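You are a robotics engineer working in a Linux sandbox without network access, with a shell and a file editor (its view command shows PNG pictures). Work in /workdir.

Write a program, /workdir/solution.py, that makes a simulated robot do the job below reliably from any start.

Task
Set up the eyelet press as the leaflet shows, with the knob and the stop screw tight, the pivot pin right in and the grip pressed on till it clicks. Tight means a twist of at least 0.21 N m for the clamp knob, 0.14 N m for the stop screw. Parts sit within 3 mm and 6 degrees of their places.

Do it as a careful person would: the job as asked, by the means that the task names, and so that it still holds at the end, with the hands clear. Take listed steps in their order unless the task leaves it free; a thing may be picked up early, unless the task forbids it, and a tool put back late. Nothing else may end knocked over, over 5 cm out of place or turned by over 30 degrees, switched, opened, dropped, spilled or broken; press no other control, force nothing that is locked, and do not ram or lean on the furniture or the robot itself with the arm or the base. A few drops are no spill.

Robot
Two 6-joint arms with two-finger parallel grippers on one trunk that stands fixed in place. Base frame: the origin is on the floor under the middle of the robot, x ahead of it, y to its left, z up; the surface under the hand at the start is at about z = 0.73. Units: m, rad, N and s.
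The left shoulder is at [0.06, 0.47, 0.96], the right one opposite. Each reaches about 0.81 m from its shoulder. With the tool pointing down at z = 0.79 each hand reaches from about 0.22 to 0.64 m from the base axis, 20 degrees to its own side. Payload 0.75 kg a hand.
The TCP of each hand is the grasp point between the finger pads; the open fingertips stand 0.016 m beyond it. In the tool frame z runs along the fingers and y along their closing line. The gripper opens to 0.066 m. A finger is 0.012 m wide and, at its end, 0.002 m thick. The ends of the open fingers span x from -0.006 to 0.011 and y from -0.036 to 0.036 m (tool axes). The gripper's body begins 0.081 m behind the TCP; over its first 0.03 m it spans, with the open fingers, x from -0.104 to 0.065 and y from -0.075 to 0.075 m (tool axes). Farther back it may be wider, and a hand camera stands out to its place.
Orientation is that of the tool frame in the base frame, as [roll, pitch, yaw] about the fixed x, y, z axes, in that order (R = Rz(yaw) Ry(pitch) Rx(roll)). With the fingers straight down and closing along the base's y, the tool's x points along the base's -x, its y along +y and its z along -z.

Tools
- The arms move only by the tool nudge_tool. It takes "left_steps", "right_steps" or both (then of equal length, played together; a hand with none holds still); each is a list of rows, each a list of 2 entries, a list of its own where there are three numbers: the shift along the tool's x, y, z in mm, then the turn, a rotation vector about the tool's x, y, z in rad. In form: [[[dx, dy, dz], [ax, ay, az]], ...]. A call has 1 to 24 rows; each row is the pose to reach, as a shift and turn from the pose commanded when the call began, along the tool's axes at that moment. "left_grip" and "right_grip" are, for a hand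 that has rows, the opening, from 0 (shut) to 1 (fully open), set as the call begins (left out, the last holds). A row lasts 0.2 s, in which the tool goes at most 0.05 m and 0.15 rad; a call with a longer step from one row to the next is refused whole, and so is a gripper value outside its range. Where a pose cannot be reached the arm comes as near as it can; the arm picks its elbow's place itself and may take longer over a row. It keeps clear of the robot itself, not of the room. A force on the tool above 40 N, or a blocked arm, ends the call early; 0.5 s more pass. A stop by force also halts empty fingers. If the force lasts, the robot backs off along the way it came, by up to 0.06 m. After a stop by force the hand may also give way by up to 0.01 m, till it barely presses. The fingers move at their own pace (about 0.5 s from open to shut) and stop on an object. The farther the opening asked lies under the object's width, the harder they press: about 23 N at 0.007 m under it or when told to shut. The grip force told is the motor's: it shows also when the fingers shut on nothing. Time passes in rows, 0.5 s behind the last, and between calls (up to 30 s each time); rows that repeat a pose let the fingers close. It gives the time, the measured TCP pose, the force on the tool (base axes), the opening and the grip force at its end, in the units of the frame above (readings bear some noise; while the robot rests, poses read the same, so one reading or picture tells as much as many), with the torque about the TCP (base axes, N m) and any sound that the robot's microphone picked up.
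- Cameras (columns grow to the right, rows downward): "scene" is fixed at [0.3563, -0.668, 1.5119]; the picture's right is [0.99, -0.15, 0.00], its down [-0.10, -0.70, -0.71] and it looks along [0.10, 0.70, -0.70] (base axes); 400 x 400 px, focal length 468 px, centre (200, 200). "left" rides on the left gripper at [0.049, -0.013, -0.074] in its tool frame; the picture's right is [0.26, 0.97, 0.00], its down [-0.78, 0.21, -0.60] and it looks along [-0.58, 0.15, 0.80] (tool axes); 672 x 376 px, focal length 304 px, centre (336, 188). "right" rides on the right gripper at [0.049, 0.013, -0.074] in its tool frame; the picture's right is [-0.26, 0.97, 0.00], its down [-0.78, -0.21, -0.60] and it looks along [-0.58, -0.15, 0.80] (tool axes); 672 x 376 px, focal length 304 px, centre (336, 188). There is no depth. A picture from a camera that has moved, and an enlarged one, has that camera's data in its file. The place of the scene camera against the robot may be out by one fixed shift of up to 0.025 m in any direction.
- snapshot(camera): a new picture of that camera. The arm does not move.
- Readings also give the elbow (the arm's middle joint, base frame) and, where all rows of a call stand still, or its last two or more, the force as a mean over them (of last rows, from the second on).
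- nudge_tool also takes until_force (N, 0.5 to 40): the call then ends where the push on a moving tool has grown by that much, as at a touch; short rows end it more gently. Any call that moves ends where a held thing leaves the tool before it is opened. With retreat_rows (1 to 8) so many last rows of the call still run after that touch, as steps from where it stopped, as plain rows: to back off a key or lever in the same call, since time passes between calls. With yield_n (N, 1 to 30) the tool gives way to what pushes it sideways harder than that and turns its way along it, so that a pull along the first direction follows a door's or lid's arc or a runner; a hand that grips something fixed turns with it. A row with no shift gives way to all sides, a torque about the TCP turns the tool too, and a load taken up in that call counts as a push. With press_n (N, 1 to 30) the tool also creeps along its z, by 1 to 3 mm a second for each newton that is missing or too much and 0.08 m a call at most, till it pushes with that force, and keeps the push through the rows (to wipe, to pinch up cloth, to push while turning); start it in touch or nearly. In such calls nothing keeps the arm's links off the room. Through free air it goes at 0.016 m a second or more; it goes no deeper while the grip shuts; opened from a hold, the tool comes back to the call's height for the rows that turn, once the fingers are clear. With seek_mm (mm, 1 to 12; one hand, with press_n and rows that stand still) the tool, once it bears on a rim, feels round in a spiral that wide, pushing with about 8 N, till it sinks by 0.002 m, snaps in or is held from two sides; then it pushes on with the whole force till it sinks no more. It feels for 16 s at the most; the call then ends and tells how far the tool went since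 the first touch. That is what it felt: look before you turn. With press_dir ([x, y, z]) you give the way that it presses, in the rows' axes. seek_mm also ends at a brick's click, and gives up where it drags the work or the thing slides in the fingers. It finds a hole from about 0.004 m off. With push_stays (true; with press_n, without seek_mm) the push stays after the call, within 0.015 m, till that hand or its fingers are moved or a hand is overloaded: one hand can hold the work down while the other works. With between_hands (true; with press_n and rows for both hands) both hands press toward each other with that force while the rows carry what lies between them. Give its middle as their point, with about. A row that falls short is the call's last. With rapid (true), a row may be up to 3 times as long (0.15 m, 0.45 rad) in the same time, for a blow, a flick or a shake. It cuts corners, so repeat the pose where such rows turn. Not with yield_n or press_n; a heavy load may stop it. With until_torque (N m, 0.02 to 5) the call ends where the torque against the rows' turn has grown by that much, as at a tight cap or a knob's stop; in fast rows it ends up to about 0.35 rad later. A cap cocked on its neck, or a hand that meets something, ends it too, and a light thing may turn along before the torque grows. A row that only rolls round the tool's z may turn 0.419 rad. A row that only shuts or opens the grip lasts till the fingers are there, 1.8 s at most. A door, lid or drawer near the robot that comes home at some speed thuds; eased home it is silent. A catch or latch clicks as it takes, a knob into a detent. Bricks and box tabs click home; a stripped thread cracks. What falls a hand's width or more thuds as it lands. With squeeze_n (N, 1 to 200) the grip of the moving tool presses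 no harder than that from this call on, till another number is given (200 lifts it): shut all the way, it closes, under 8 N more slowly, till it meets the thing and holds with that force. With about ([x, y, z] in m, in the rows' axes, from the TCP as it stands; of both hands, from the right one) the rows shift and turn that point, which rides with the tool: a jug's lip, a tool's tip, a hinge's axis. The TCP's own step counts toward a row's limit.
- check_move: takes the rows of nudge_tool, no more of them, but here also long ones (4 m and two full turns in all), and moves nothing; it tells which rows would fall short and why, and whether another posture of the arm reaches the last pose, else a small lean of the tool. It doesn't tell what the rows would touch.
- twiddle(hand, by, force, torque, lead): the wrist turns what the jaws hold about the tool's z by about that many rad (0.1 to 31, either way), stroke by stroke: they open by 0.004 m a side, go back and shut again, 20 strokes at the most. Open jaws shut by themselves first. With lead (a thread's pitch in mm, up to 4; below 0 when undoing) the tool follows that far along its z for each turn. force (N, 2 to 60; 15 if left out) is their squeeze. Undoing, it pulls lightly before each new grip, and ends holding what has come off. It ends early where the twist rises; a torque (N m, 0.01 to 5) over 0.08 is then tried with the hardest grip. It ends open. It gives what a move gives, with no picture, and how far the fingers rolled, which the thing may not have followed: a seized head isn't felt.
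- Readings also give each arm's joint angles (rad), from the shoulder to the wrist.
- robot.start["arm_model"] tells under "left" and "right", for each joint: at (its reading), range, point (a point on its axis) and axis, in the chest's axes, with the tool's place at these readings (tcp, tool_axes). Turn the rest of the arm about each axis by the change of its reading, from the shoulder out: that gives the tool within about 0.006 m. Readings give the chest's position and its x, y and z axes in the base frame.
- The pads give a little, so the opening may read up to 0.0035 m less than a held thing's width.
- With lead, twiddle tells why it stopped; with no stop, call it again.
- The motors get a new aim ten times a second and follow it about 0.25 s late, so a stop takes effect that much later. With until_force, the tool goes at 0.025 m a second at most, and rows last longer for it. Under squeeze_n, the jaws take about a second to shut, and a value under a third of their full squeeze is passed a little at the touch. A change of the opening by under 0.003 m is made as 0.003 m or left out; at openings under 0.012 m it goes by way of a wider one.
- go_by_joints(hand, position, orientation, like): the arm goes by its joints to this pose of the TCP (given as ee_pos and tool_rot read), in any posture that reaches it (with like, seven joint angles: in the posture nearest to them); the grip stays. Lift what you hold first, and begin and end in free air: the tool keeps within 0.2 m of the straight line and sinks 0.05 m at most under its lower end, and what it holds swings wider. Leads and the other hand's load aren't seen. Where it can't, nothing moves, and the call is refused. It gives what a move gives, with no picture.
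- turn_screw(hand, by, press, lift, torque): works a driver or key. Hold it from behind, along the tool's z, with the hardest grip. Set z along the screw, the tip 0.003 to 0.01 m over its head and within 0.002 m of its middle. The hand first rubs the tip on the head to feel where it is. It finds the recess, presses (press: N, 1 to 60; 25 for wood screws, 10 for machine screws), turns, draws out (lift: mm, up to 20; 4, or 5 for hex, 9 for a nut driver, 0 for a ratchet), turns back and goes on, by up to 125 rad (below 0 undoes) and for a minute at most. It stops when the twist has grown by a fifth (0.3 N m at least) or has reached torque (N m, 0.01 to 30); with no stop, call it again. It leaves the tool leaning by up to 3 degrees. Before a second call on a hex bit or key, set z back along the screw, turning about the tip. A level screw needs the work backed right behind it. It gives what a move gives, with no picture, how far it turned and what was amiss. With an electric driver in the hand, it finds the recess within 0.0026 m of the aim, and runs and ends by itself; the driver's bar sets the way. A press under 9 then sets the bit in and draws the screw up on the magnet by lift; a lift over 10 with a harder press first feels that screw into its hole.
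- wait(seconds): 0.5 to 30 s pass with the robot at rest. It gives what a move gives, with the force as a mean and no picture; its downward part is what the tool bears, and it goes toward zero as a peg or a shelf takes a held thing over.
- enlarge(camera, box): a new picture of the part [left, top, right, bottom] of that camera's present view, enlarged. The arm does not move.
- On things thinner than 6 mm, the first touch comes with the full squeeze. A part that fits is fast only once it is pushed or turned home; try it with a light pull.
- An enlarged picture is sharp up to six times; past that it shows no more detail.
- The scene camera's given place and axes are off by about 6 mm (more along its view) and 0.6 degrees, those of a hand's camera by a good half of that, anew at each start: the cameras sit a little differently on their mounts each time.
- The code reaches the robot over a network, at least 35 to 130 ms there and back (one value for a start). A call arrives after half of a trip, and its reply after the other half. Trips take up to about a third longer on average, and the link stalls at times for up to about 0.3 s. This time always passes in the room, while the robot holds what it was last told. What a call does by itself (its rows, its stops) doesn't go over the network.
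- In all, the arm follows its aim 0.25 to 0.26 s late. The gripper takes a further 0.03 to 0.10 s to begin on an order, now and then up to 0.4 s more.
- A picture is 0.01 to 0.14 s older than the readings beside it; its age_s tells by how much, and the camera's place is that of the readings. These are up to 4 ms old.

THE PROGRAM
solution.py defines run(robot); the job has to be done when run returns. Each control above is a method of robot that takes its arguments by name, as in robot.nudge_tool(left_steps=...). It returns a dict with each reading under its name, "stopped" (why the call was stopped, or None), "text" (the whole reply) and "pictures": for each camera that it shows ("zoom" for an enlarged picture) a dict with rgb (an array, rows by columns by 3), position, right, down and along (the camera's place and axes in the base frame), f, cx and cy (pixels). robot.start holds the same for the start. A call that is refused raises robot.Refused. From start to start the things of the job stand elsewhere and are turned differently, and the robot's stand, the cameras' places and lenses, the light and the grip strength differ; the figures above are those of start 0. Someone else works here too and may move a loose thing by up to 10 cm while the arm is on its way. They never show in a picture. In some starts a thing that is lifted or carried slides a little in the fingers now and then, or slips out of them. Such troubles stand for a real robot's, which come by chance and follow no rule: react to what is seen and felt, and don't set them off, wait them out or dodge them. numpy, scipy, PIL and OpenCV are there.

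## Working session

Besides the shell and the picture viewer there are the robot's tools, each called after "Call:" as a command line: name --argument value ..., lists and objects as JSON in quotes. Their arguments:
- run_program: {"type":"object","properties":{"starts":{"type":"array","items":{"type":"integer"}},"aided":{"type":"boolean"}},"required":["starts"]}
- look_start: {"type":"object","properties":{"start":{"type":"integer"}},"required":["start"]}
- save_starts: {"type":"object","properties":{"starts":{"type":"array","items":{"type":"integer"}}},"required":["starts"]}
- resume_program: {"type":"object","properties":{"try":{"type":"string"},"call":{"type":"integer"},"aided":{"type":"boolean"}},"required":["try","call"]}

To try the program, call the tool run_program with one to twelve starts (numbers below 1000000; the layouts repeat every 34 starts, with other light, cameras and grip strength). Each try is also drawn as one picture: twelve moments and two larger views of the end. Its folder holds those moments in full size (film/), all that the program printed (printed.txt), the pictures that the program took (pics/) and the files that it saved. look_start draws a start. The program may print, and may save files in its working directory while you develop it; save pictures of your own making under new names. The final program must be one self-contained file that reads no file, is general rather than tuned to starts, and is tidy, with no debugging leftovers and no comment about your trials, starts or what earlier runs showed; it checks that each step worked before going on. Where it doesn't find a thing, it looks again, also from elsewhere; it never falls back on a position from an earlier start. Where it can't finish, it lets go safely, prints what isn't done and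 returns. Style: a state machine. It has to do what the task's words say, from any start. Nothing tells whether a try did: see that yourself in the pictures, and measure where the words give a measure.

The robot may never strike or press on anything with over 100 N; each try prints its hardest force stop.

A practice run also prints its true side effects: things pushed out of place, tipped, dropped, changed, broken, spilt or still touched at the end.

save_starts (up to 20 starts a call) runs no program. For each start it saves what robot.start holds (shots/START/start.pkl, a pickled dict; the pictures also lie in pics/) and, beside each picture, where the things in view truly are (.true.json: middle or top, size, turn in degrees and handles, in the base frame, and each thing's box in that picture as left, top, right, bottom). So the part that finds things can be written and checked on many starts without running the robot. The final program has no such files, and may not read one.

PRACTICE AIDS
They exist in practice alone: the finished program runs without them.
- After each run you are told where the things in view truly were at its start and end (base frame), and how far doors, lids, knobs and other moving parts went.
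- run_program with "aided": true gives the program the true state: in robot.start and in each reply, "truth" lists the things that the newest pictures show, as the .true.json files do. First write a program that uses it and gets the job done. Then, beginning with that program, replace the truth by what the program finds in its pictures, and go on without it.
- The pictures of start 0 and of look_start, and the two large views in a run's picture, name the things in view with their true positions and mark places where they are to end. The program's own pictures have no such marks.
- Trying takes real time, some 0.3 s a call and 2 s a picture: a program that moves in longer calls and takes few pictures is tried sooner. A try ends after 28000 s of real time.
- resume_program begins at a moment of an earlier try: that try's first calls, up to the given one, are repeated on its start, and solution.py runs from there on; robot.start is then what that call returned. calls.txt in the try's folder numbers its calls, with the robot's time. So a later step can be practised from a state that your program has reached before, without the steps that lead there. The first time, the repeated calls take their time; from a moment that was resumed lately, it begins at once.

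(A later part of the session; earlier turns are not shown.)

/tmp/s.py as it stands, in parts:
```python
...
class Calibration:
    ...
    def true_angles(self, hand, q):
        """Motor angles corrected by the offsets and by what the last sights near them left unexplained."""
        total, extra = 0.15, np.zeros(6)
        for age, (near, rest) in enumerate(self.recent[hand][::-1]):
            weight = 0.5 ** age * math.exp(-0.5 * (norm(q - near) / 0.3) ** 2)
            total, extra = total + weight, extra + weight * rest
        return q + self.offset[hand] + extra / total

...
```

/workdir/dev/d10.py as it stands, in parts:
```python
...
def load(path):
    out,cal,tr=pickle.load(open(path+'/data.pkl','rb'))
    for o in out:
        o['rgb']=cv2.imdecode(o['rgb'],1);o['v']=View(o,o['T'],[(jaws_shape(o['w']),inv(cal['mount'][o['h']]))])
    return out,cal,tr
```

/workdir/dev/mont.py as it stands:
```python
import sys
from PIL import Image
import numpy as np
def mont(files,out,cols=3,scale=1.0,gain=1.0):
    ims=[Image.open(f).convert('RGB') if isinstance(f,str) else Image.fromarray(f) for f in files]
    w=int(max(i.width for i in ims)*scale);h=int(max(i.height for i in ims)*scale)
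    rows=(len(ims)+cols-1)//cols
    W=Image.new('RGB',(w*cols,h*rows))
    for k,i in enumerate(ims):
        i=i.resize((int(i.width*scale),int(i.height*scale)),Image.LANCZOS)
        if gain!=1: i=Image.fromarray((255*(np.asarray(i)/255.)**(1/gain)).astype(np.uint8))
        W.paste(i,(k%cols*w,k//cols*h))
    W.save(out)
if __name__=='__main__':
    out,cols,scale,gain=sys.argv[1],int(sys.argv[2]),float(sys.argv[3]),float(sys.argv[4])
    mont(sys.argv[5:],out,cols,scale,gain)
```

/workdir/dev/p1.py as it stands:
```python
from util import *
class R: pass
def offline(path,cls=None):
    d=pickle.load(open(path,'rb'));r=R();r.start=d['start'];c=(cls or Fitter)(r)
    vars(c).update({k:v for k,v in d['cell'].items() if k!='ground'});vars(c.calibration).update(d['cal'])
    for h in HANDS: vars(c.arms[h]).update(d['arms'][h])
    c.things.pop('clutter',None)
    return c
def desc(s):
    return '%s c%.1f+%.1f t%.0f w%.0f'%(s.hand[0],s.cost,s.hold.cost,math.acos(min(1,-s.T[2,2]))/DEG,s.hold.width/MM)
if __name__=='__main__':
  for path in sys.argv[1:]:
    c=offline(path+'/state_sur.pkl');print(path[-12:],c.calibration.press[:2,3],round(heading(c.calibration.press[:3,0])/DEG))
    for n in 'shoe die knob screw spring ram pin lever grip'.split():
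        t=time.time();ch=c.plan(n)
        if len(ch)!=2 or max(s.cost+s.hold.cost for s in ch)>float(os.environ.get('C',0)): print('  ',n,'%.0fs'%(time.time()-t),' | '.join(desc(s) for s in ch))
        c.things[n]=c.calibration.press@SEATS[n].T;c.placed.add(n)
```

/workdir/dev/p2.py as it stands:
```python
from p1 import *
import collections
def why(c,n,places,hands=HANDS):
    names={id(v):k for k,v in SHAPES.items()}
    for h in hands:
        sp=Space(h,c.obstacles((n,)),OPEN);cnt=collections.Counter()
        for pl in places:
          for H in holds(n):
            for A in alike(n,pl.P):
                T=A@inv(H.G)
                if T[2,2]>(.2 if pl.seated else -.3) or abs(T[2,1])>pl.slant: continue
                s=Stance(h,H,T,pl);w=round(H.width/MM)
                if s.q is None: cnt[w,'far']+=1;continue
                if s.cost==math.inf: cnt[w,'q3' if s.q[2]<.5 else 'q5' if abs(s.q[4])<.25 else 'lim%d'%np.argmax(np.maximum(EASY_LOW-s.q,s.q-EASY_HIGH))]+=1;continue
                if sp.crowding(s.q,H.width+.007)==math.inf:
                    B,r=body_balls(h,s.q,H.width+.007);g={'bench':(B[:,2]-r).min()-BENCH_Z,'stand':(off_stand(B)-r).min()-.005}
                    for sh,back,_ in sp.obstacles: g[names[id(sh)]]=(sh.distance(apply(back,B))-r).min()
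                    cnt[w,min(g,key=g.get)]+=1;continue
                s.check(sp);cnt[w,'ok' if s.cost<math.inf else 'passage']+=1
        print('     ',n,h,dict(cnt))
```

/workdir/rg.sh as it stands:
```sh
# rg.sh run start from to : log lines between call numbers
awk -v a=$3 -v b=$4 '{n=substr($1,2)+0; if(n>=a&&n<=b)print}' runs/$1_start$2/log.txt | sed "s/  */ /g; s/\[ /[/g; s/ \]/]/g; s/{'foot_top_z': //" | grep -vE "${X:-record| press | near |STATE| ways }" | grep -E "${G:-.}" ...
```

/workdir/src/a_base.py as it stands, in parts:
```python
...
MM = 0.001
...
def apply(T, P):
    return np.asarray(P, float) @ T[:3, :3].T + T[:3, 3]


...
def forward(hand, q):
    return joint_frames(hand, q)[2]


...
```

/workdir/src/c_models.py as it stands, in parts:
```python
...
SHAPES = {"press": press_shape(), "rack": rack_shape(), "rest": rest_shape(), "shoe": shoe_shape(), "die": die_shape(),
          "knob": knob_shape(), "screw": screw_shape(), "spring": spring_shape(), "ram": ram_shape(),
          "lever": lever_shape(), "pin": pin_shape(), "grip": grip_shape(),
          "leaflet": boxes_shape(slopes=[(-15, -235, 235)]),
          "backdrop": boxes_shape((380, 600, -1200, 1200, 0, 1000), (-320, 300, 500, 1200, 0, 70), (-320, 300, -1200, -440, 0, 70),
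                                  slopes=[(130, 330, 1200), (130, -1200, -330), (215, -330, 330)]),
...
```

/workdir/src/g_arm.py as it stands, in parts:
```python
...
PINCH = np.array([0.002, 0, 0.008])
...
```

```bash
cd /workdir && cat src/i_sight.py
```

```text
# ----------------------------------------------------------------- looking

MIDDLE = np.array([0.46, 0.02, BENCH_Z])
ZONES = ("unknown", "clutter", "backdrop", "leaflet")


def nearer_hand(point):
    return "left" if point[1] > 0 else "right"


class Cell:
    """The two arms, and what is known about the things before them."""

    def __init__(self, robot):
        self.robot, self.calibration = robot, Calibration()
        self.things, self.certainty, self.held, self.neutral, self.arms = {}, {}, {}, {}, {}
        self.arms.update({hand: Arm(robot, hand, self.calibration, self.held, self.arms) for hand in HANDS})
        self.rng, self.dead_ends, self.steadying, self.way_out = np.random.default_rng(0), [], None, {}

    def obstacles(self, without=()):
        known = dict(self.things)
        if self.calibration.press is None:
            known["unknown"] = pose(None, MIDDLE)
        else:
            known["press"] = self.calibration.press
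        return [(SHAPES[name], T) for name, T in known.items() if name not in without]

    def held_points(self, hand):
        if hand not in self.held:
            return None
        name, T = self.held[hand]
        return apply(T, SHAPES[name].P[::len(SHAPES[name].P) // 120])

    def body(self, hand):
        return body_balls(hand, self.arms[hand].angles(), self.arms[hand].width, self.held_points(hand))

    def space(self, hand):
        width = self.arms[hand].width if hand in self.held else max(self.arms[hand].width, self.arms[hand].opening)
        return Space(hand, self.obstacles(), width, self.held_points(hand), self.body(OTHER[hand]))

    def withdraw(self, hand):
        """Goes out of a tight spot in a straight line, as far as the arm can, with the fingers open unless they carry a part."""
        if hand in self.way_out:
            arm, (T, shift, opening) = self.arms[hand], self.way_out.pop(hand)
            if hand not in self.held and arm.told < opening:
                arm.relax()
                arm.grip(opening)
            left = norm(shift) - gap(T, arm.tool())[0] @ unit(shift)
            for length in np.arange(left, 0.004, -0.01):
                with contextlib.suppress(Trouble):
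                    arm.line(shifted(arm.tool(), unit(shift) * length), pace=0.01, free=False)
                    return

    def travel(self, hand, q, margin=0.025):
        """Takes an arm to a posture through free space, more slowly with a part in hand; fingers that lack room open only there."""
        arm, opening = self.arms[hand], self.arms[hand].opening
        self.withdraw(hand)
        if opening > arm.told and self.space(hand).room(arm.angles()) < 0.004:
            arm.opening = arm.told
        path = None if q is None else self.space(hand).route(arm.angles(), q, margin)
        if path is None:
            raise Trouble("the " + hand + " arm finds no free way")
        arm.follow(path, 0.02 if hand in self.held else 0.035)
        if opening > arm.opening:
            arm.grip(opening)

    def waiting(self, hand):
        """A posture out of the other arm's way; a hand that carries something stays low over the bench."""
        for z, x in itertools.product((0.08, 0.12, 0.18) * (hand in self.held), (-0.08, -0.02, -0.14)):
            spot = apply(self.calibration.press, (x, -0.27 * SIDE[hand], z))
            q = inverse(hand, pose(tool_axes(heading(spot - SHOULDER[hand]), 0.15), spot))
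            if comfortable(q) and self.space(hand).room(q) > 0.025:
                return q
        return PARKED

    def park(self, hand):
        if hand != self.steadying and norm(self.arms[hand].angles() - self.waiting(hand)) > 0.2:
            self.travel(hand, self.waiting(hand))

    def look(self, hand, point=None, radius=0.05):
        """A picture from a hand's camera, enlarged round a point if one is given."""
        arm = self.arms[hand]
        if point is None:
            picture = self.robot.snapshot(camera=hand)["pictures"][hand]
        else:
            lens = self.robot.start["pictures"][hand]
            size, c = np.array(lens["rgb"].shape[1::-1]), apply(inv(arm.camera()), point)
            depth = max(c[2], 0.02)
            span = np.rint(size * np.clip(2 * radius * lens["f"] / depth / size[1], 1 / 6, 1))
            corner = np.clip(np.rint(np.array([lens["cx"], lens["cy"]]) + lens["f"] * c[:2] / depth - span / 2), 0, size - span)
            picture = self.robot.enlarge(camera=hand, box=np.r_[corner, corner + span].astype(int).tolist())["pictures"]["zoom"]
        arm.read_camera(picture)
        return View(picture, arm.camera(), [(jaws_shape(arm.width), inv(self.calibration.mount[hand]))])

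    def screens(self, hand, without=()):
        """Everything that may stand between a hand's camera and what it looks at."""
        other = self.arms[OTHER[hand]]
        held = [(SHAPES[name], self.arms[h].tool() @ T) for h, (name, T) in self.held.items() if name not in without]
        solid = self.obstacles(tuple(without) + ZONES)
        return solid + held + [(jaws_shape(other.width), other.tool()), (SHAPES["palm"], other.tool())]

    def vantage(self, hand, point, distance, side=EZ, firmness=3.0, without=(), room=0.035):
        """A posture from which the hand's camera sees a point, as nearly as may be from that side."""
        mount, here, options = self.calibration.mount[hand], self.arms[hand].angles(), []
        gaze = unit((0.5 * SIDE[hand], -0.3, 1) if hand in self.held else (0, -0.22, 1))
        for _ in range(1500):
            R = tool_axes(heading(point - SHOULDER[hand]) + self.rng.uniform(-1.7, 1.7), self.rng.uniform(-0.6, 1.6))
            R = R @ rot(EZ * self.rng.normal() * 0.8)
            sight, stretch = R @ mount[:3, :3] @ gaze, self.rng.uniform(-0.1, 0.9) ** 3
            q = inverse(hand, pose(R, point - R @ mount[:3, 3] - sight * distance * (1 + stretch)))
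            if comfortable(q, 0.05):
                options.append((firmness * norm(sight + unit(side)) + 2 * stretch + 0.25 * norm(q - here), q))
        space, screens = self.space(hand), self.screens(hand, without) + [STAND]
        around = point + np.vstack([np.eye(3), -np.eye(3)[:2]]) * 0.006
        for _, q in sorted(options, key=lambda option: option[0]):
            eye = (forward(hand, q) @ mount)[:3, 3]
            if space.room(q) > room and not any(s.hides(apply(inv(T), around), apply(inv(T), eye), 0).any() for s, T in screens):
                return q
        return None

    def visit(self, hand, *args, **options):
        """Takes a hand to a vantage, with empty fingers open so that they hide little; tells whether there was one."""
        self.withdraw(hand)
        if hand not in self.held:
            self.arms[hand].opening = OPEN
        q = self.vantage(hand, *args, **options)
        if q is not None:
            self.travel(hand, q)
        return q is not None

    def measure_mount(self, hand, views):
        """Finds where the camera sits on the hand from how it sees the fingers."""
        jaws = jaws_shape(self.arms[hand].width)
        views = [view.moved(CAMERA[hand], ()) for view in views]
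        starts = [pose(None, np.array(d) * MM) for d in itertools.product(range(-10, 11, 2), range(-10, 11, 2), range(-14, 15, 2))]
        starts = best_of([(views[-1].match(jaws, T, blur=4), T) for T in starts], 8)
        fit = max((fit_edges(jaws, T, views[-2:], spread(0.008, 0.005), (), (7, 4, 2), UPRIGHT, 200) for T in starts),
                  key=lambda f: f.support)
        fit = fit_edges(jaws, fit.T, views, spread(0.008, 0.006), (), (2, 1.5, 1), UPRIGHT)
        if fit.support > 0.45:
            self.calibration.mount[hand] = inv(fit.T) @ CAMERA[hand]
            self.calibration.mount_seen[hand] = (self.calibration.mount[hand], spread(0.0003, 0.004))
        note("mount", hand, fit.support, fit.T[:3, 3] / MM)

    def search_press(self, hand, view):
        """Tries the press on each large blue patch of a picture."""
        press, fits = SHAPES["press"], [Fit(UPRIGHT)]
        _, red, yellow = tints(cv2.blur(view.rgb, (3, 3)), self.neutral[hand])
        for centre, _ in blobs((red < -0.2) & (yellow < -0.08), 250)[:3]:
            spot, guesses = view.on_level(centre, BENCH_Z + 0.045), []
            if norm(spot - MIDDLE) < 0.45:
                for yaw in np.arange(-64, 73, 8) * DEG:
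                    R = rot(EZ * yaw)
                    guesses.append(slid(view, press, pose(R, spot - R @ (-0.005, 0.025, 0.045)), 30))
                fits += [fit_edges(press, T, [view], spread(0.02, 0.08), (), (8, 6, 4, 3, 2, 1.5, 1), most=400)
                         for T in best_of(guesses, 5)]
        return max(fits, key=lambda f: f.support * min(1, f.count / 200))

    def sight_press(self, hand, views, rough=False):
        """Fits the press in pictures taken from one posture and so corrects the calibration and the pictures' pose."""
        arm, press, T = self.arms[hand], SHAPES["press"], self.calibration.press
        others = self.screens(hand, ["press"])
        fit = fit_edges(press, T, views[:1], spread(0.003, 0.012), others, (5, 3, 2), most=400)
        if rough or fit.support < 0.55:
            eye, axis = views[0].T[:3, 3], views[0].T[:3, 2]
            guesses = [slid(views[0], press, shifted(turned(T, axis * roll * DEG, eye), axis * depth), 55 if rough else 25, others, 2.5)
                       for roll in ((-7.5, -5, -2.5, 0, 2.5, 5, 7.5) if rough else (0,)) for depth in (-0.01, 0, 0.01)]
            fit = max([fit] + [fit_edges(press, G, views[:1], spread(0.02, 0.08), others, (8, 6, 4, 3, 2), most=400)
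                               for G in best_of(guesses, 4 if rough else 2)], key=lambda f: f.support)
        fit = fit_edges(press, fit.T, views, spread(0.005, 0.03), others, (2.5, 1.5, 1))
        good = fit.support > 0.5 and fit.count > 100
        note("press", hand, fit.support, fit.count, (apply(fit.T, (0, 0, 0.08)) - apply(T, (0, 0, 0.08))) / MM)
        show("press", views[0], [(press, fit.T)], others, not good)
        if good:
            self.calibration.add(hand, arm.q, views[0].T, fit)
            for view in views:
                view.T = arm.camera()
        return good

    def find_press(self, hand):
        """Looks down on the bench from high up until the press is made out."""
        views = []
        for x, y in ((0, 0), (0, -0.15), (0, 0.15), (-0.1, 0), (0.08, 0)):
            spot = MIDDLE + (x, y, 0) if self.calibration.press is None else self.calibration.press[:3, 3] + (x / 2, y / 2, 0)
            if self.visit(hand, spot, 0.44, (-0.35, -0.15 * SIDE[hand], 1), without=["press"]):
                views.append(self.look(hand))
                self.neutral[hand] = bench_colour(views[-1])
                self.measure_mount(hand, views[-2:])
                view = views[-1].moved(self.arms[hand].camera(), [(jaws_shape(OPEN), inv(self.calibration.mount[hand]))])
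                fit = self.search_press(hand, view)
                note("search", hand, fit.support, fit.count)
                show("search", view, [(SHAPES["press"], fit.T)])
                if fit.support > 0.52 and fit.count > 150:
                    self.calibration.add(hand, self.arms[hand].q, view.T, fit)
                    return
        raise Trouble("the press was not found")

    def calibrate(self, hand):
        """Views the press from several sides, from afar at first; gives the pictures."""
        seen, views = 0, []
        for distance, side in ((0.4, (-0.8, 0.5, 1)), (0.36, (0, 0.6, 1)), (0.33, (-0.7, -0.3, 1)), (0.28, (-0.1, 0, 1)),
                               (0.26, (-0.2, 1.2, 1)), (0.24, (-1.2, 0.8, 1)), (0.24, (-1.1, -0.3, 1))):
            spot = apply(self.calibration.press, (-0.01, 0.01, 0.07))
            if self.visit(hand, spot, distance, np.multiply(side, (1, -SIDE[hand], 1)), without=["press"], room=0.045):
                views.append(self.look(hand))
                seen += self.sight_press(hand, views[-1:], rough=seen < 3)
        if seen < 4:
            raise Trouble("the " + hand + " camera does not make out the press")
        self.measure_mount(hand, views[-5:])
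        self.calibration.solve()
        return views

    def roam(self, centre, spread_by):
        """Yields hands and their pictures, each aimed at the part of the bench that has been seen least so far."""
        cells = np.array([(x, y, BENCH_Z + 0.018) for x in np.arange(0.16, 0.76, 0.02) for y in np.arange(-0.56, 0.62, 0.02)])
        local = apply(inv(self.calibration.press), cells)
        cells = cells[on_workplace(local) & (SHAPES["press"].distance(local) > 0)]
        want = np.exp(-0.5 * (np.linalg.norm((cells - centre)[:, :2], axis=1) / spread_by) ** 2)
        near = np.exp(-0.5 * (cdist(cells, cells) / 0.07) ** 2).astype(np.float32)
        while True:
            k = (near @ want).argmax()
            hand = nearer_hand(cells[k] + self.rng.uniform(-0.04, 0.04))
            self.park(OTHER[hand])
            away = unit((cells[k] - self.calibration.press[:3, 3]) * (1, 1, 0))
            want *= 1 - 0.3 * near[k]
            if self.visit(hand, cells[k], 0.34, EZ + 0.2 * away + self.rng.normal(size=3) * 0.15, without=SHAPES):
                view = self.look(hand)
                close = np.linalg.norm(cells - view.T[:3, 3], axis=1) < 0.47
                want[close & view.open_to(cells, self.screens(hand, self.things) + [STAND], 0.004)] *= 0.15
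                yield hand, view

    def record(self, name, fit):
        """Keeps a sight of a resting thing, joined with the last one and set down on what it lies on."""
        fit = Fit(fit.T, loosened(fit.info, 0.0003, 0.004), fit.support, fit.count)
        if name in self.things and name in self.certainty:
            fit = fused(fit, Fit(self.things[name], loosened(self.certainty[name], 0.001, 0.008)))
        T, centre = fit.T, middle(name, fit.T)
        for axis in T[:3, :3].T[::-1][:3 if name in ("shoe", "lever") + BOARDS else 1]:
            square = EZ * np.sign(axis[2]) if abs(axis[2]) > 0.7 else unit(axis * (1, 1, 0))
            turn = swing(axis, square)
            if norm(turn) < (8 * DEG if abs(axis[2]) > 0.7 and name != "lever" else 2 * DEG):
                T = turned(T, turn, centre)
                if abs(axis[2]) > 0.7:
                    break
        fall = floor_under(centre, self.obstacles([name])) - lowest(name, T)
        cover = np.linalg.inv(fit.info)
        if abs(fall) > 0.002 + min(2 * math.sqrt(cover[2, 2]), 0.004) and name not in BOARDS:
            fall = max(BENCH_Z - lowest(name, T), 0)
        T = shifted(T, cover[:3, 2] / (cover[2, 2] + 0.0002 ** 2) * fall)
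        note("record", name, merit(fit), middle(name, T) / MM, T[:3, 2], fall / MM)
        self.things[name], self.certainty[name] = T, fit.info

    def credit(self, hand, name, fit, view):
        """The merit of a fit, less where things do not usually lie.

        It has none if it is of the wrong colour, is inside another thing, or would do as well farther along some straight edges.
        """
        centre, low, others = middle(name, fit.T), lowest(name, fit.T), self.obstacles((name,) + ZONES)
        share = colour_share(name, fit.T, view, self.neutral[hand])
        clash = name not in BOARDS and any(shape.distance(apply(inv(T), [centre]))[0] < 0 for shape, T in others
                                           if shape not in map(SHAPES.get, BOARDS))
        height = low - storey(centre, others)
        aloft = min(abs(height), abs(low - floor_under(centre, others))) > 0.0045 and name not in BOARDS + tuple(STOWED)
        beyond = any(SHAPES[zone].distance(apply(inv(self.things[zone]), [centre]))[0] < 0 for zone in ("backdrop", "leaflet"))
        note("try", name, merit(fit), fit.count, share, clash, aloft, beyond, centre / MM, (low - BENCH_Z) / MM)
        if name in ("ram", "lever"):
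            along = [shifted(fit.T, fit.T[:3, 2] * SHAPES[name].radius * d) for d in (-0.4, 0.4)]
            rivals = [fit_edges(SHAPES[name], T, [view], spread(0.0003, 0.003), others, (1.3,)) for T in along]
            clash |= max(rival.support for rival in rivals) > 0.9 * fit.support
        if clash or share < (0.2 if name == "pin" else 0.4) or not -0.016 < height < 0.045:
            return 0.0
        return merit(fit) - 0.08 * aloft - 0.08 * beyond - 0.03 * (name == "die")

    def leads(self, hand, view, name):
        """Pixels of a picture where something that is not yet known might be that thing."""
        press, found = self.calibration.press, []
        if TINTS[name] is not STEEL:
            known = self.screens(hand, () if name in BOARDS else BOARDS + ("press",))
            mask = tinted(name, cv2.blur(view.rgb, (3, 3)), self.neutral[hand]) & ~view.fingers() & ~view.cover(known, 2)
            mask &= darker(view) if name in ("knob", "grip", "shoe") else True
            area = (SHAPES[name].radius * view.f / (view.T[2, 3] - BENCH_Z)) ** 2
            found = [uv for uv, size in blobs(mask, 0.12 * area, 5) if size < 6 * area]
        if TINTS[name] is STEEL or name in ("shoe", "knob"):
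            found += list(oddities(view, self.screens(hand), press)[:5])
        spots = [view.on_level(uv, BENCH_Z + 0.015) for uv in found]
        return [spot for spot in spots if on_workplace(apply(inv(press), spot)) and norm(spot - view.T[:3, 3]) < 0.55][:7]

    def scan(self, hand, view, names):
        """Searches a picture for things, enlarging the small ones; gives (name, fit) pairs, the likeliest first."""
        others, enlarged, found = self.screens(hand), [], []
        for name in names:
            radius = SHAPES[name].radius
            for spot in self.leads(hand, view, name):
                if sum(norm(spot - place) < 0.015 for tried, place in self.dead_ends if tried == name) > 1:
                    continue
                close = view if radius > 0.03 else next((v for place, v in enlarged if norm(place - spot) < 0.01), None)
                if close is None:
                    close = self.look(hand, spot, 0.045)
                    enlarged.append((spot, close))
                fit = recognise(name, close, spot, min(radius, 0.09), others)
                show(name + "_try", close, [(SHAPES[name], fit.T)], others)
                credit = self.credit(hand, name, fit, close)
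                if credit > 0.4:
                    found.append((credit, (name, fit)))
                if credit > 0.6:
                    break
                self.dead_ends.append((name, spot))
        return best_of(found, 12)

    def confirm(self, name, fit, hints=()):
        """Goes to where a thing seemed to be and recognises it afresh; the hints are further poses worth trying."""
        shape, spot = SHAPES[name], middle(name, fit.T)
        hand = nearer_hand(spot)
        self.park(OTHER[hand])
        for _ in range(2):
            side = EZ + (0.3 if name in BOARDS else 0.7) * unit((SHOULDER[hand] - spot) * (1, 1, 0))
            if not self.visit(hand, spot, 0.2 + 1.4 * shape.radius, side, without=BOARDS + ("shoe",)):
                return False
            view, others = self.look(hand, spot, shape.radius * 1.3 + 0.02), self.screens(hand)
            rivals = [n for n in next((kin for kin in (BOARDS, ("die", "knob")) if name in kin), [name]) if n not in self.things]
            fits = {n: recognise(n, view, spot, 0.012 + shape.radius * 0.6, others, [fit.T, *hints] * (n == name)) for n in rivals}
            credit, name = max((self.credit(hand, n, fits[n], view), n) for n in rivals)
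            fit, spot = fits[name], middle(name, fits[name].T)
            show(name + "_conf", view, [(SHAPES[name], fit.T)], others)
            if credit < 0.43:
                return False
            outline, before = apply(fit.T, SHAPES[name].P[::20]), self.screens(hand, BOARDS) * (name not in BOARDS)
            if credit > 0.54 and view.open_to(outline).mean() > 0.75 and view.open_to(outline, before).mean() > 0.6:
                self.record(name, fit)
                for part, (board, T) in STOWED.items():
                    if board == name:
                        self.things.setdefault(part, self.things[name] @ T)
                return True
        return False

    def survey(self, names, centre, spread_by, views=14):
        """Looks about the bench, first round a centre, until the things are found; gives those that were not."""
        self.dead_ends = []
        pictures = itertools.islice(self.roam(centre, spread_by), views)
        while missing := [name for name in names if name not in self.things]:
            hand, view = next(pictures, (None, None))
            if view is None:
                break
            show("survey", view)
            for name, fit in self.scan(hand, view, missing):
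                if name not in self.things:
                    self.confirm(name, fit)
        return missing

    def in_sight(self, hand, name):
        """Whether a hand's camera has a thing in view; the lever has to show both its ends, or its length tells nothing."""
        T = self.things[name]
        ends = middle(name, T) + np.outer((-1, 1), T[:3, 2]) * SHAPES[name].radius * (name == "lever")
        return all(abs(x) < 0.95 * z and abs(y) < 0.52 * z for x, y, z in apply(inv(self.arms[hand].camera()), ends))

    def sharpen(self, hand, name):
        """Looks closely at a resting thing; tells whether it is still about where it was."""
        shape, T, others = SHAPES[name], self.things[name], self.screens(hand, [name])
        view = self.look(hand, middle(name, T), shape.radius + 0.018)
        rough = view.crop(middle(name, T), shape.radius + 0.02, 2200)
        starts, fits = lookalikes(name, T), []
        for start in starts + [slid(rough, shape, S, 18, others)[1] for S in starts]:
            start = fit_edges(shape, start, [rough], looseness(name, start, 0.003, 0.002, 0.03), others, (4, 3, 2), most=300).T
            fits.append(fit_edges(shape, start, [view], looseness(name, start, 0.003, 0.002, 0.03), others, (3, 2, 1.3)))
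        note("  ways", name, [round(merit(f), 2) for f in fits])
        fit = max(fits, key=lambda f: standing(name, f, T) - 5 * norm(middle(name, f.T) - middle(name, T)))
        if merit(fit) < 0.62 and not (name in STOWED and merit(fit) > 0.45):
            again = recognise(name, view, middle(name, T), 0.02, others)
            if merit(again) > merit(fit) + 0.07 and self.credit(hand, name, again, view) > 0.5:
                fit = again
        show("sharp_" + name, view, [(shape, fit.T)], others)
        if merit(fit) > 0.42:
            self.record(name, fit)
        return merit(fit) > 0.42

    def inspect(self, hand, view=None):
        """Measures how a part sits in the fingers, but for the lever's slide and roll; tells whether it was made out there."""
        arm, (name, held) = self.arms[hand], self.held[hand]
        shape = SHAPES[name]
        view = view or self.look(hand, middle(name, arm.tool() @ held), shape.radius + 0.014)
        tool, others = arm.tool(), self.screens(hand, [name])

        def refit(T, widths):
            prior = spread((0.003, 0.0006, 0.003), (0.03, 0.2, 0.03), tool[:3, :3])
            slide, spin = np.r_[T[:3, 2], 0, 0, 0], np.r_[0, 0, 0, T[:3, 2]]
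            if name == "lever":
                prior = prior + np.outer(slide, slide) / 0.0002 ** 2 + np.outer(spin, spin) / 0.001 ** 2
            if name in SPINS:
                prior = np.linalg.inv(np.linalg.inv(prior) + np.outer(spin, spin) * 0.6 ** 2)
            return fit_edges(shape, T, [view], pinned(prior, T, apply(tool, PINCH)), others, widths, most=400)

        T = tool @ held
        starts = lookalikes(name, T) if name == "shoe" else [T]
        fits = [refit(S, widths) for S in starts for widths in ((12, 7, 4, 2.5, 2), (4, 2.5, 2))]
        note("  ways held", name, [round(merit(f), 2) for f in fits])
        fit = max(fits, key=lambda f: standing(name, f, T))
        if merit(fit) < 0.6:
            rough, reach = view.crop(apply(tool, PINCH), 2 * shape.radius + 0.01, 2500), 40 if name == "lever" else 90
            starts = [turned(T, tool[:3, 1] * a * DEG, apply(tool, PINCH)) for a in range(-reach, reach + 1, 5)]
            starts = best_of([slid(rough, shape, S, 20, others) for S in starts], 5)
            again = max((refit(S, (7, 4, 2.5, 2)) for S in starts), key=merit)
            fit = again if merit(again) > merit(fit) + 0.03 else fit
        now = inv(tool) @ fit.T
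        note("inspect", name, merit(fit), fit.count, (middle(name, now) - middle(name, held)) / MM, swing(held[:3, 2], now[:3, 2]) / DEG, arm.width / MM)
        show("held_" + name, view, [(shape, fit.T)], others)
        seen = merit(fit) > 0.35 + min(0.6 * norm(swing(held[:3, 2], now[:3, 2])), 0.15)
        if seen:
            self.held[hand], self.certainty[name] = (name, now), fit.info
        return seen
```

```bash
cd /workdir && ls runs/065_start23/dbg | awk -F_ '$1>=600 && $1<=672' | tr '\n' ' '; python dev/mont.py pics/m1.png 3 0.75 1.0 runs/065_start23/dbg/0612* runs/065_start23/dbg/0621*held* runs/065_start23/dbg/0625*held* runs/065_start23/dbg/064[1-7]* runs/065_start23/dbg/0654* runs/065_start23/dbg/0663*
```

```text
0601_151_held_lever.jpg 0606_152_held_lever.jpg 0608_153_held_lever.jpg 0608_154_near_press.jpg 0608_155_near_lever.jpg 0612_156_gauge.jpg 0612_157_near_press.jpg 0612_158_near_lever.jpg 0621_159_held_lever.jpg 0623_160_held_lever.jpg 0625_161_held_lever.jpg 0629_162_held_pin.jpg 0631_163_held_pin.jpg 0631_164_near_press.jpg 0631_165_near_pin.jpg 0646_166_seated_pin.jpg 0647_167_held_lever.jpg 0654_168_held_lever.jpg 0663_169_held_lever.jpg 0672_170_held_lever.jpg 
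```

```bash
cd /workdir && cat src/l_fit.py
```

```text
# ------------------------------------------------------------------- fitting

COARSE_TO_FINE = (14, 8, 5, 3, 2, 1.5)
BLOCKED = 0.0028
# From so far above its seat the ram slides down by itself, whereas it would jam if it were drawn out.
GUIDED = 0.065
# The hand with the grip may see no more of the lever than so many edge points at the tip of its tang.
TANG_EDGES = 40


class Fitter(Handler):
    """Brings parts into their seats."""

    def __init__(self, robot):
        super().__init__(robot)
        self.drift_doubt, self.at_seat, self.watched, self.stances = np.eye(3), None, None, {}

    def target(self, stance, distance):
        """The tool's pose that holds the part so far before its seat.

        A part that meets a rim skids the way that the arm gives, so it is aimed a little to the other side of its hole.
        """
        arm, name = self.arms[stance.hand], self.held[stance.hand][0]
        seat, frame = SEATS[name], self.frame(name)
        P = seat.offered(frame, distance)
        skid = skid_way(stance.hand, arm.q, P[:3, 3], frame[:3, :3] @ seat.way) * 0.0008 * (distance > seat.rim - 0.0046)
        return shifted(self.carried(stance.hand, P, stance.T), arm.drift - skid)

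    def misfit(self, hand):
        """How far the held part is from its seat: along its way in, and across it."""
        name, G = self.held[hand]
        frame, seat = self.frame(name), SEATS[name]
        way, place = frame[:3, :3] @ seat.way, shifted(frame @ seat.T, self.arms[hand].drift)
        d = gap(matched(name, self.arms[hand].tool() @ G, place), place)[0]
        return d @ way, d - way * (d @ way)

    def fit_near(self, eye, view, name, T, point):
        """Fits a thing whose turn is known well in an enlarged picture; gives a point's shift and its covariance.

        Where the column hides most of the shoe from a watching camera, the press stands in for it.
        """
        shape, prior, others = SHAPES[name], pinned(spread(0.0015, 0.006), T, point), self.screens(eye, [name])
        worth = partial(merit, enough=TANG_EDGES) if name == "lever" and name in self.placed else merit
        fit = max((fit_edges(shape, T, [view], prior, others, widths) for widths in (COARSE_TO_FINE, COARSE_TO_FINE[2:])), key=worth)
        if worth(fit) < 0.62 and name == "shoe" and name in self.placed and eye not in self.held:
            return self.fit_near(eye, view, "press", self.calibration.press, point)
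        if worth(fit) < 0.62:
            swung = slid(view.crop(point, 0.06, 2500), shape, T, 18, others)[1]
            again = fit_edges(shape, shifted(T, apply(swung @ inv(T), point) - point), [view], prior, others, COARSE_TO_FINE[1:])
            fit = again if worth(again) > max(worth(fit) + 0.1, 0.55) else fit
        ray = point - view.T[:3, 3]
        cover = fit.doubt(point, 0.006) + np.outer(ray, ray) * 0.01 ** 2 + np.eye(3) * 0.0001 ** 2
        shift = apply(fit.T @ inv(T), point) - point
        note("  near", eye, name, merit(fit), fit.count, shift @ self.calibration.press[:3, :3] / MM, np.sqrt(np.diag(cover)) / MM)
        show("near_" + name, view, [(shape, fit.T)], others)
        return (shift, cover) if worth(fit) > 0.4 and view.inside(view.project(point)[0]) else (np.zeros(3), np.eye(3))

    def gauge_lever(self, hand, view):
        """Finds in a side view how far the lever sticks out of the fingers, which that hand's own camera cannot tell."""
        tool, others = self.arms[hand].tool(), self.screens(OTHER[hand], ["lever"])
        T = tool @ self.held[hand][1]
        fits = [fit_edges(SHAPES["lever"], shifted(T, T[:3, 2] * d * MM), [view], spread(0.002, 0.01), others, (6, 4, 2.5, 1.5), most=300)
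                for d in range(-21, 22, 3)]
        fit = max(fits, key=lambda f: merit(f) - 3 * norm(gap(T, f.T)[0]))
        note("gauge", merit(fit), fit.count, gap(T, fit.T)[0] @ T[:3, :3] / MM, np.round([merit(f) for f in fits], 2))
        show("gauge", view, [(SHAPES["lever"], fit.T)], others)
        if merit(fit) > 0.5:
            self.held[hand] = ("lever", inv(tool) @ shifted(T, T[:3, 2] * (gap(T, fit.T)[0] @ T[:3, 2])))

    def gauge_tilt(self, hand, view):
        """Finds in a side view how far a part has swung between the fingers, which its own camera misses if it sees it end on."""
        tool, (name, G) = self.arms[hand].tool(), self.held[hand]
        shape, others, pinch = SHAPES[name], self.screens(OTHER[hand], [name]), apply(tool, PINCH)
        starts = [turned(tool @ G, tool[:3, 1] * a * DEG, pinch) for a in sorted(range(-36, 37, 6), key=abs)]
        prior = spread(0.0015, (0.01, 0.06, 0.01), tool[:3, :3])
        fits = [fit_edges(shape, T, [view], pinned(prior, T, pinch), others, (5, 3, 2, 1.5), most=300) for T in starts]
        fit = max(fits, key=merit)
        angle = swing((tool @ G)[:3, 2], fit.T[:3, 2]) @ tool[:3, 1]
        note("gauge tilt", merit(fit), merit(fits[0]), fit.count, angle / DEG)
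        show("gauge", view, [(shape, fit.T)], others)
        if merit(fit) > 0.6 and abs(angle) > 8 * DEG:
            self.held[hand] = (name, turned(G, EY * angle, PINCH))
            self.check_held(hand)

    def gauge_swing(self, eye, view):
        """Finds in a view from above how the lever is turned within its play on the pin, where a touch may have moved it."""
        T, others = self.things["lever"], self.screens(eye, ["lever"])
        starts = [turned(T, EZ * a * DEG, T[:3, 3]) for a in np.linspace(-5, 5, 21)]
        prior = spread(0.001, (0.002, 0.002, 0.01))
        fits = [fit_edges(SHAPES["lever"], S, [view], pinned(prior, S, T[:3, 3]), others, (6, 4, 2.5, 1.5), most=300) for S in starts]
        enough = np.clip(np.median([fit.count for fit in fits]), TANG_EDGES, 120)
        fit = max(fits, key=lambda f: merit(f, enough) - norm(gap(T, f.T)[1]))
        angle = swing(T[:3, 2], unit(apply(fit.T, EZ * 0.17) - T[:3, 3]))[2]
        note("gauge swing", merit(fit, enough), fit.count, angle / DEG)
        if merit(fit, enough) > 0.55:
            self.things["lever"] = turned(T, EZ * angle, T[:3, 3])

    def sight_seat(self, hand, eye):
        """Sees a held part and its seat in one picture, and so learns how far the arm's readings drift from the truth."""
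        arm, (name, G) = self.arms[hand], self.held[hand]
        seat, frame = SEATS[name], self.frame(name)
        mouth, centre = seat.before(frame, seat.rim)[:3, 3], middle(name, arm.tool() @ G)
        view = self.look(eye, (mouth + centre) / 2, max(0.036, norm(mouth - centre) / 2 + 0.02))
        if eye == hand:
            self.check_held(hand, view)
        elif not self.sight_press(eye, [self.look(eye), view]):
            return
        elif name == "lever":
            self.gauge_lever(hand, view.crop(mouth, 0.045, 2500))
        elif name in TWISTS:
            self.gauge_tilt(hand, view.crop(centre, 0.045, 3000))
        if name == "grip" and abs(unit(mouth - view.T[:3, 3]) @ frame[:3, 0]) < 0.7:
            self.gauge_swing(eye, view.crop(mouth, 0.06, 2500))
        T = arm.tool() @ self.held[hand][1]
        host, host_doubt = self.fit_near(eye, view, seat.host, self.things.get(seat.host, self.calibration.press), mouth)
        part, part_doubt = self.fit_near(eye, view, name, T, matched(name, T, frame @ seat.T)[:3, 3])
        news, noise = host - part - arm.drift, host_doubt + part_doubt
        doubt = self.drift_doubt * max(1, news @ np.linalg.solve(self.drift_doubt + noise, news) / 3)
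        gain = doubt @ np.linalg.inv(doubt + noise)
        arm.drift, self.drift_doubt = arm.drift + gain @ news, doubt - gain @ doubt + np.eye(3) * 0.0002 ** 2
        note("drift", arm.drift @ frame[:3, :3] / MM, "off", -self.misfit(hand)[1] @ frame[:3, :3] / MM)

    def broadside(self, hand, name, point):
        """The side from which a hand can well look across a part's way in."""
        side = unit((SHOULDER[hand] - point) * (1, 1, 0)) + 0.65 * EZ
        way = self.frame(name)[:3, :3] @ SEATS[name].way * (1, 1, 0)
        return side - 0.8 * way * (side @ way)

    def watch(self, hand):
        """Brings the other hand's camera to where it sees the held part's way in from another side."""
        name, other = self.held[hand][0], OTHER[hand]
        mouth = SEATS[name].before(self.frame(name), SEATS[name].entry + 0.004)[:3, 3]
        return other != self.steadying and self.visit(other, mouth, 0.17, self.broadside(other, name, mouth), without=[name], room=0.03)

    def check_room(self, stance):
        """Makes sure that the hand still has room at the seat after the part has swung between its fingers."""
        hand, T = stance.hand, self.target(stance, SEATS[self.held[stance.hand][0]].release)
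        q, space = inverse(hand, T), self.spaces(self.held[hand][0])[hand]
        if norm(gap(T, stance.T)[1]) > 4 * DEG and (q is None or space.crowding(q, self.arms[hand].width, -0.0015) == math.inf):
            raise Trouble("the " + self.held[hand][0] + " has shifted in the fingers")

    def line_up(self, stance, attempt):
        """Holds the part right before its seat; later attempts try to either side, where the cameras leave the most doubt."""
        hand, arm, name = stance.hand, self.arms[stance.hand], self.held[stance.hand][0]
        arm.drift, self.drift_doubt = np.zeros(3), np.eye(3) * 0.001 ** 2
        self.sight_seat(hand, hand)
        if self.watched is None and (attempt or name == "lever" or np.trace(self.drift_doubt) > 0.0015 ** 2):
            self.watched = self.watch(hand)
        if self.watched:
            self.sight_seat(hand, OTHER[hand])
        way = self.frame(name)[:3, :3] @ SEATS[name].way
        across = np.eye(3) - np.outer(way, way)
        sizes, axes = np.linalg.eigh(across @ self.drift_doubt @ across)
        outward = axes[:, -1] * np.sign(axes[:, -1] @ (stance.T[:3, 3] - SHOULDER[hand]))
        arm.drift = arm.drift + outward * (-1) ** (attempt + 1) * math.sqrt(attempt // 2 * sizes[-1] * 0.7)
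        arm.drift = arm.drift + across @ self.rng.normal(size=3) * 0.0001 * max(attempt - 3, 0)
        self.check_room(stance)
        arm.settle(self.target(stance, SEATS[name].entry), self.held[hand][1][:3, 3], 0.0009, 3)

    def push(self, stance, distance, force=0.0):
        """Moves the held part toward a place on its way in, leaning on it with a force; tells whether the arm was stopped.

        The lever goes a little high, so that its nose clears the edge of the floor between the cheeks.
        """
        arm, name = self.arms[stance.hand], self.held[stance.hand][0]
        way = self.frame(name)[:3, :3] @ SEATS[name].way
        T = shifted(self.target(stance, distance), EZ * 0.0008 * (name == "lever"))
        stopped = arm.line(T, free=False, pace=0.004, push=way * force)
        along, across = self.misfit(stance.hand)
        note("step", distance / MM, force, along / MM, -across @ self.calibration.press[:3, :3] / MM)
        self.check_grip(stance.hand)
        if along < distance + BLOCKED:
            arm.drift = arm.drift - 0.3 * across * (1, 1, name != "lever")
        return bool(stopped)

    def advance(self, stance):
        """Moves a lined-up part in by steps, a little harder where it sticks; tells whether it went straight in."""
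        arm, name = self.arms[stance.hand], self.held[stance.hand][0]
        last, lined_up = SEATS[name].release - 0.002, arm.drift
        first = max(SEATS[name].rim - 0.0045, last)
        for distance in np.linspace(first, last, math.ceil((first - last) / 0.009) + 1):
            forces = {"spring": (0,), "knob": (0, 1.5), "lever": (0,) if distance == first else (0, 3), "pin": (0, 4, 7)}
            for force in forces.get(name, (0, 4)):
                if self.push(stance, distance, force) or norm(arm.drift - lined_up) > 0.0025:
                    return False
                if self.misfit(stance.hand)[0] < max(distance, last + 0.0017) + BLOCKED:
                    break
            else:
                return False
        return True

    def centre_knob(self, stance):
        """Draws the shoe's hole right over the thread with the knob that hangs in it, and lets the knob drop in from the middle.

        A knob that meets its thread off centre jumps into line and knocks the die out of the shoe.
        """
        hand, arm, press, thread = stance.hand, self.arms[stance.hand], self.calibration.press, SEATS["knob"].T[:3, 3]
        prior, hover = spread((0.003, 0.001, 0.0002), (0.002, 0.002, 0.02), press[:3, :3]), 0.013
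        for attempt in range(40):
            views = [self.look(hand, apply(press, (-0.04, 0, 0.02)), 0.055)]
            self.check_held(hand, views[0])
            foot = fit_edges(SHAPES["press"], press, views, spread(0.002, 0.005), self.screens(hand, ["press"]), COARSE_TO_FINE[1:]).T
            shoe = fit_edges(SHAPES["shoe"], foot @ SEATS["shoe"].T, views, prior, self.screens(hand, ["shoe"]), COARSE_TO_FINE[1:])
            hole = (apply(shoe.T, (-0.06, 0, 0)) - apply(foot, thread)) * (1, 1, 0) * (merit(shoe) > 0.4)
            tip = (arm.tool() @ self.held[hand][1])[:3, 3] - apply(foot, thread) - EZ * hover
            note("centre", merit(shoe), hole @ press[:3, :3] / MM, tip @ press[:3, :3] / MM)
            astray = norm(hole) > 0.00032 + 0.00002 * attempt
            if not astray and norm(tip[:2]) < 0.00042 + 0.00001 * attempt:
                arm.grip(stance.opening)
                return stance
            arm.drift = arm.drift - 0.35 * (tip + unit(hole) * 0.00085 if astray else tip)
            T = self.target(stance, hover)
            arm.line(shifted(T, EZ * 0.002), T, free=False, pace=0.004)
        return None

    def catch(self, stance):
        """Gives a screw a short turn in the mouth of its thread; gives the stance after it if a light pull shows that it has caught."""
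        hand, space = stance.hand, self.spaces(self.held[stance.hand][0])[stance.hand]
        for angle in (24, 15, 8):
            after = stance.screwed(angle * DEG)
            if after.cost < math.inf:
                after.check(space)
            if after.cost < stance.cost + 4:
                break
        else:
            after.opening, after.back = stance.opening, stance.back
        self.push(after, THREAD - 0.0018)
        height = self.misfit(hand)[0]
        self.push(after, height + 0.0036)
        felt = self.misfit(hand)[0]
        self.check_held(hand)
        seen = self.misfit(hand)[0]
        if seen < THREAD - 0.0025 or min(felt, seen) > height + 0.0014:
            return None
        self.push(after, height)
        return after

    def cradle(self, stance, depth=0.0005):
        """Brings the lever's nose down to the floor between the cheeks and so deep to their back; there its eye lines up with their holes.

        The lever swings between the fingers once its nose bears on the floor, or else if it rubs on a cheek and stays too high.
        """
        hand, arm, lead, before = stance.hand, self.arms[stance.hand], np.zeros(3), self.held[stance.hand][1]
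        way = self.calibration.press[:3, :3] @ SEATS["lever"].way
        for attempt in range(12):
            self.check_held(hand)
            along, across = self.misfit(hand)
            left = way * along + across + self.calibration.press[:3, 1] * depth
            note("cradle", -left @ self.calibration.press[:3, :3] / MM)
            swung = attempt > 1 and norm(gap(before, self.held[hand][1])[1]) > 2.5 * DEG
            if swung or max(left @ way - depth / 2, abs(left[2])) < 0.0007 + 0.0002 * attempt:
                break
            lead += 0.4 * np.clip(left, -0.0015, 0.0015) * bool(attempt)
            with contextlib.suppress(Trouble):
                arm.line(shifted(self.target(stance, 0), lead + self.calibration.press[:3, 1] * depth), free=False, pace=0.004)
        return stance if left[2] > -0.003 else None

    def slide_on(self, stance):
        """Slides the grip up to its catch; it stops short if the tang has gone along its outside."""
        self.push(stance, 0, 4)
        return stance if self.misfit(stance.hand)[0] < 0.0065 else None

    def insert(self, stance):
        """Lines a held part up by sight and moves it in, anew whenever it meets the rim; gives the stance in which it ends.

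        A screw that does not come out for a new attempt has caught its thread.
        """
        hand, arm, name = stance.hand, self.arms[stance.hand], self.held[stance.hand][0]
        seat, self.watched, depths = SEATS[name], None, itertools.cycle((0.001, 0.0025, -0.001, 0.004))
        finishes = {"knob": self.centre_knob, "screw": self.catch, "lever": self.cradle, "grip": self.slide_on}
        arm.drift, arm.heard, knocks = np.zeros(3), "", arm.knocks
        self.park(OTHER[hand])
        self.travel(hand, inverse(hand, shifted(stance.T, stance.place.exits[-1])))
        self.sight_press(hand, [self.look(hand)])
        self.check_held(hand)
        self.check_room(stance)
        arm.line(self.target(stance, seat.entry))
        self.way_out[hand], self.at_seat = (stance.T, stance.place.exits[0], stance.opening), name
        for attempt in range(10):
            self.line_up(stance, attempt)
            if self.advance(stance) and (after := finishes[name](stance) if name in finishes else stance):
                return after
            along = self.misfit(hand)[0]
            if name == "ram" and along < GUIDED:
                return stance
            arm.line(shifted(arm.tool(), self.frame(name)[:3, :3] @ seat.way * (along - seat.entry)), free=False, pace=0.006)
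            if name in TWISTS and self.misfit(hand)[0] < THREAD + 0.0025:
                self.push(stance, along)
                return stance
            if arm.knocks > knocks + 1:
                break
            if self.steadying and along < seat.rim - 0.005:
                self.cradle(self.stances["lever"], next(depths))
        raise Trouble("the " + name + " does not go in")
```

View /workdir/pics/m1.png

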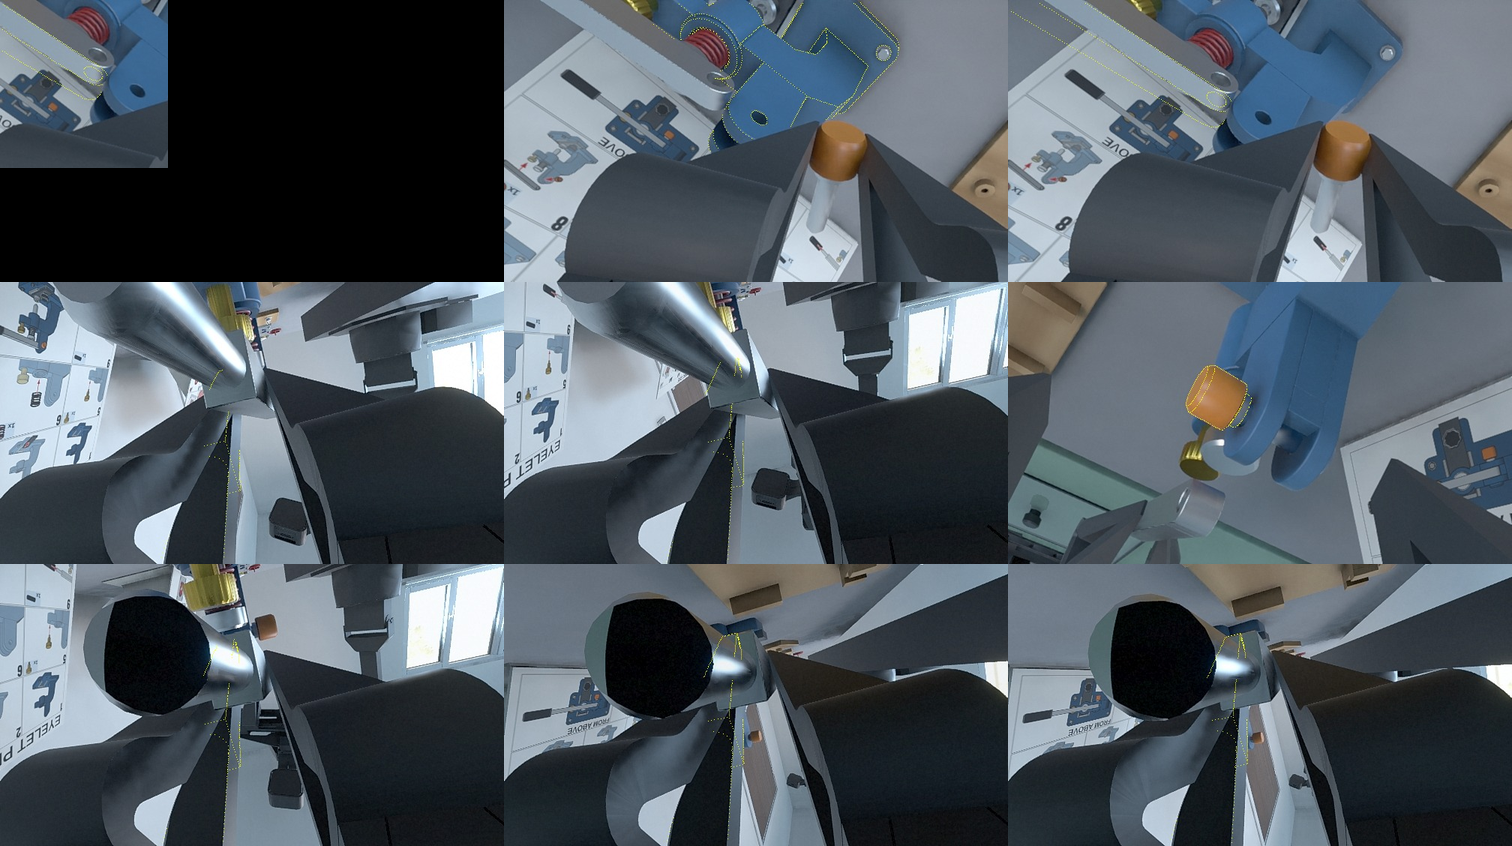

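```bash
cd /workdir && G="PLAN|lever|TROUBLE|MOVED" W=170 bash rg.sh 065 23 500 613; cat > dev/stop.py <<'E'
from p2 import *
run=sys.argv[1];c=offline(run+'/state_end.pkl');c0=offline(run+'/state_sur.pkl')
M=pickle.load(open(run+'/moves.pkl','rb'));names={id(v):k for k,v in SHAPES.items()}
a,b=int(sys.argv[2]),int(sys.argv[3])
for m in M:
    if a<=m['n']<=b:
        h=m['hand'];q=c.calibration.true_angles(h,m['q']);T=forward(h,q)
        print(m['n0'],m['n'],h,m['free'],np.round(apply(T,PINCH)/MM),T[:3,2],T[:3,0],m['F'],str(m['stopped'])[:20])
E
cd dev; python stop.py ../runs/065_start23 156 175;  python stop.py ../runs/065_start23 646 670; sed -n '162,166p;655,657p' ../runs/065_start23/calls.txt | cut -c1-400
```

```text
[508] PLAN spring l c0.1+0.9 t0 | l c0.2+0.9 t0
[517] PLAN spring l c0.3+0.0 t0
[534] PLAN ram l c0.0+0.0 t10 | l c0.8+0.0 t10
[544] PLAN ram l c0.8+0.0 t10
[575] PLAN pin l c1.1+1.0 t0 | l c0.4+1.0 t15
[585] PLAN lever r c2.5+25.0 t60 | r c3.9+25.0 t57
[599] gripped lever 11.9 33
[601] inspect lever 0.482 214 [-3.53 -2.37 -3.31] [1.39 10.2 0.84] 11.9
[601] PLAN lever r c1.4+0.0 t67
[606] inspect lever 0.522 215 [-5.32 -6.3 -4.16] [2.58 -2.81 0.85] 11.9
[608] inspect lever 0.421 201 [-0.38 -0.27 0.21] [-0.99 1.15 -0.32] 11.9
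155 157 left True [337. 221. 816.] [ 0.58 -0.43 -0.69] [ 0.39  0.89 -0.23] [1.5, -0.4, 6.4] None
159 163 left True [450. 226. 824.] [-0.7  -0.43 -0.57] [ 0.49  0.3  -0.82] [19.8, -5.2, -6.1] None
166 167 left False [445. 237. 824.] [-0.72 -0.41 -0.56] [ 0.46  0.31 -0.83] [18.7, -5.4, -6.8] None
167 170 left True [347. 266. 833.] [-0.07 -0.9  -0.43] [-0.99  0.03  0.1 ] [-8.0, 0.7, 5.0] None
172 175 left True [451. 227. 823.] [-0.69 -0.43 -0.58] [ 0.49  0.3  -0.82] [20.6, -5.4, -5.6] None
648 649 right False [443.  82. 908.] [-0.33  0.92 -0.24] [ 0.12 -0.21 -0.97] [23.6, 21.2, -9.6] None
649 650 left True [ 248.  574. 1065.] [ 0.04  0.02 -1.  ] [-0.88 -0.48 -0.04] [1.7, -0.1, -4.7] None
650 653 right True [376. -76. 802.] [-0.13  0.87 -0.48] [ 0.06 -0.48 -0.88] [-9.3, -8.2, 5.1] None
659 660 right False [367. -83. 794.] [-0.24  0.96 -0.16] [ 0.02 -0.16 -0.99] [10.4, 5.5, -14.0] None
660 662 right True [375. -76. 800.] [-0.13  0.87 -0.48] [ 0.06 -0.48 -0.88] [-7.9, -7.5, 4.1] None
668 669 right False [368. -83. 793.] [-0.24  0.96 -0.14] [ 0.03 -0.14 -0.99] [9.6, 6.1, -15.2] None
162 335.4 s nudge_tool
163 339.5 s nudge_tool
164 341.3 s nudge_tool
165 342.1 s go_by_joints
166 342.9 s go_by_joints
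655 1854.5 s nudge_tool
656 1856.2 s nudge_tool
657 1857.0 s go_by_joints
```

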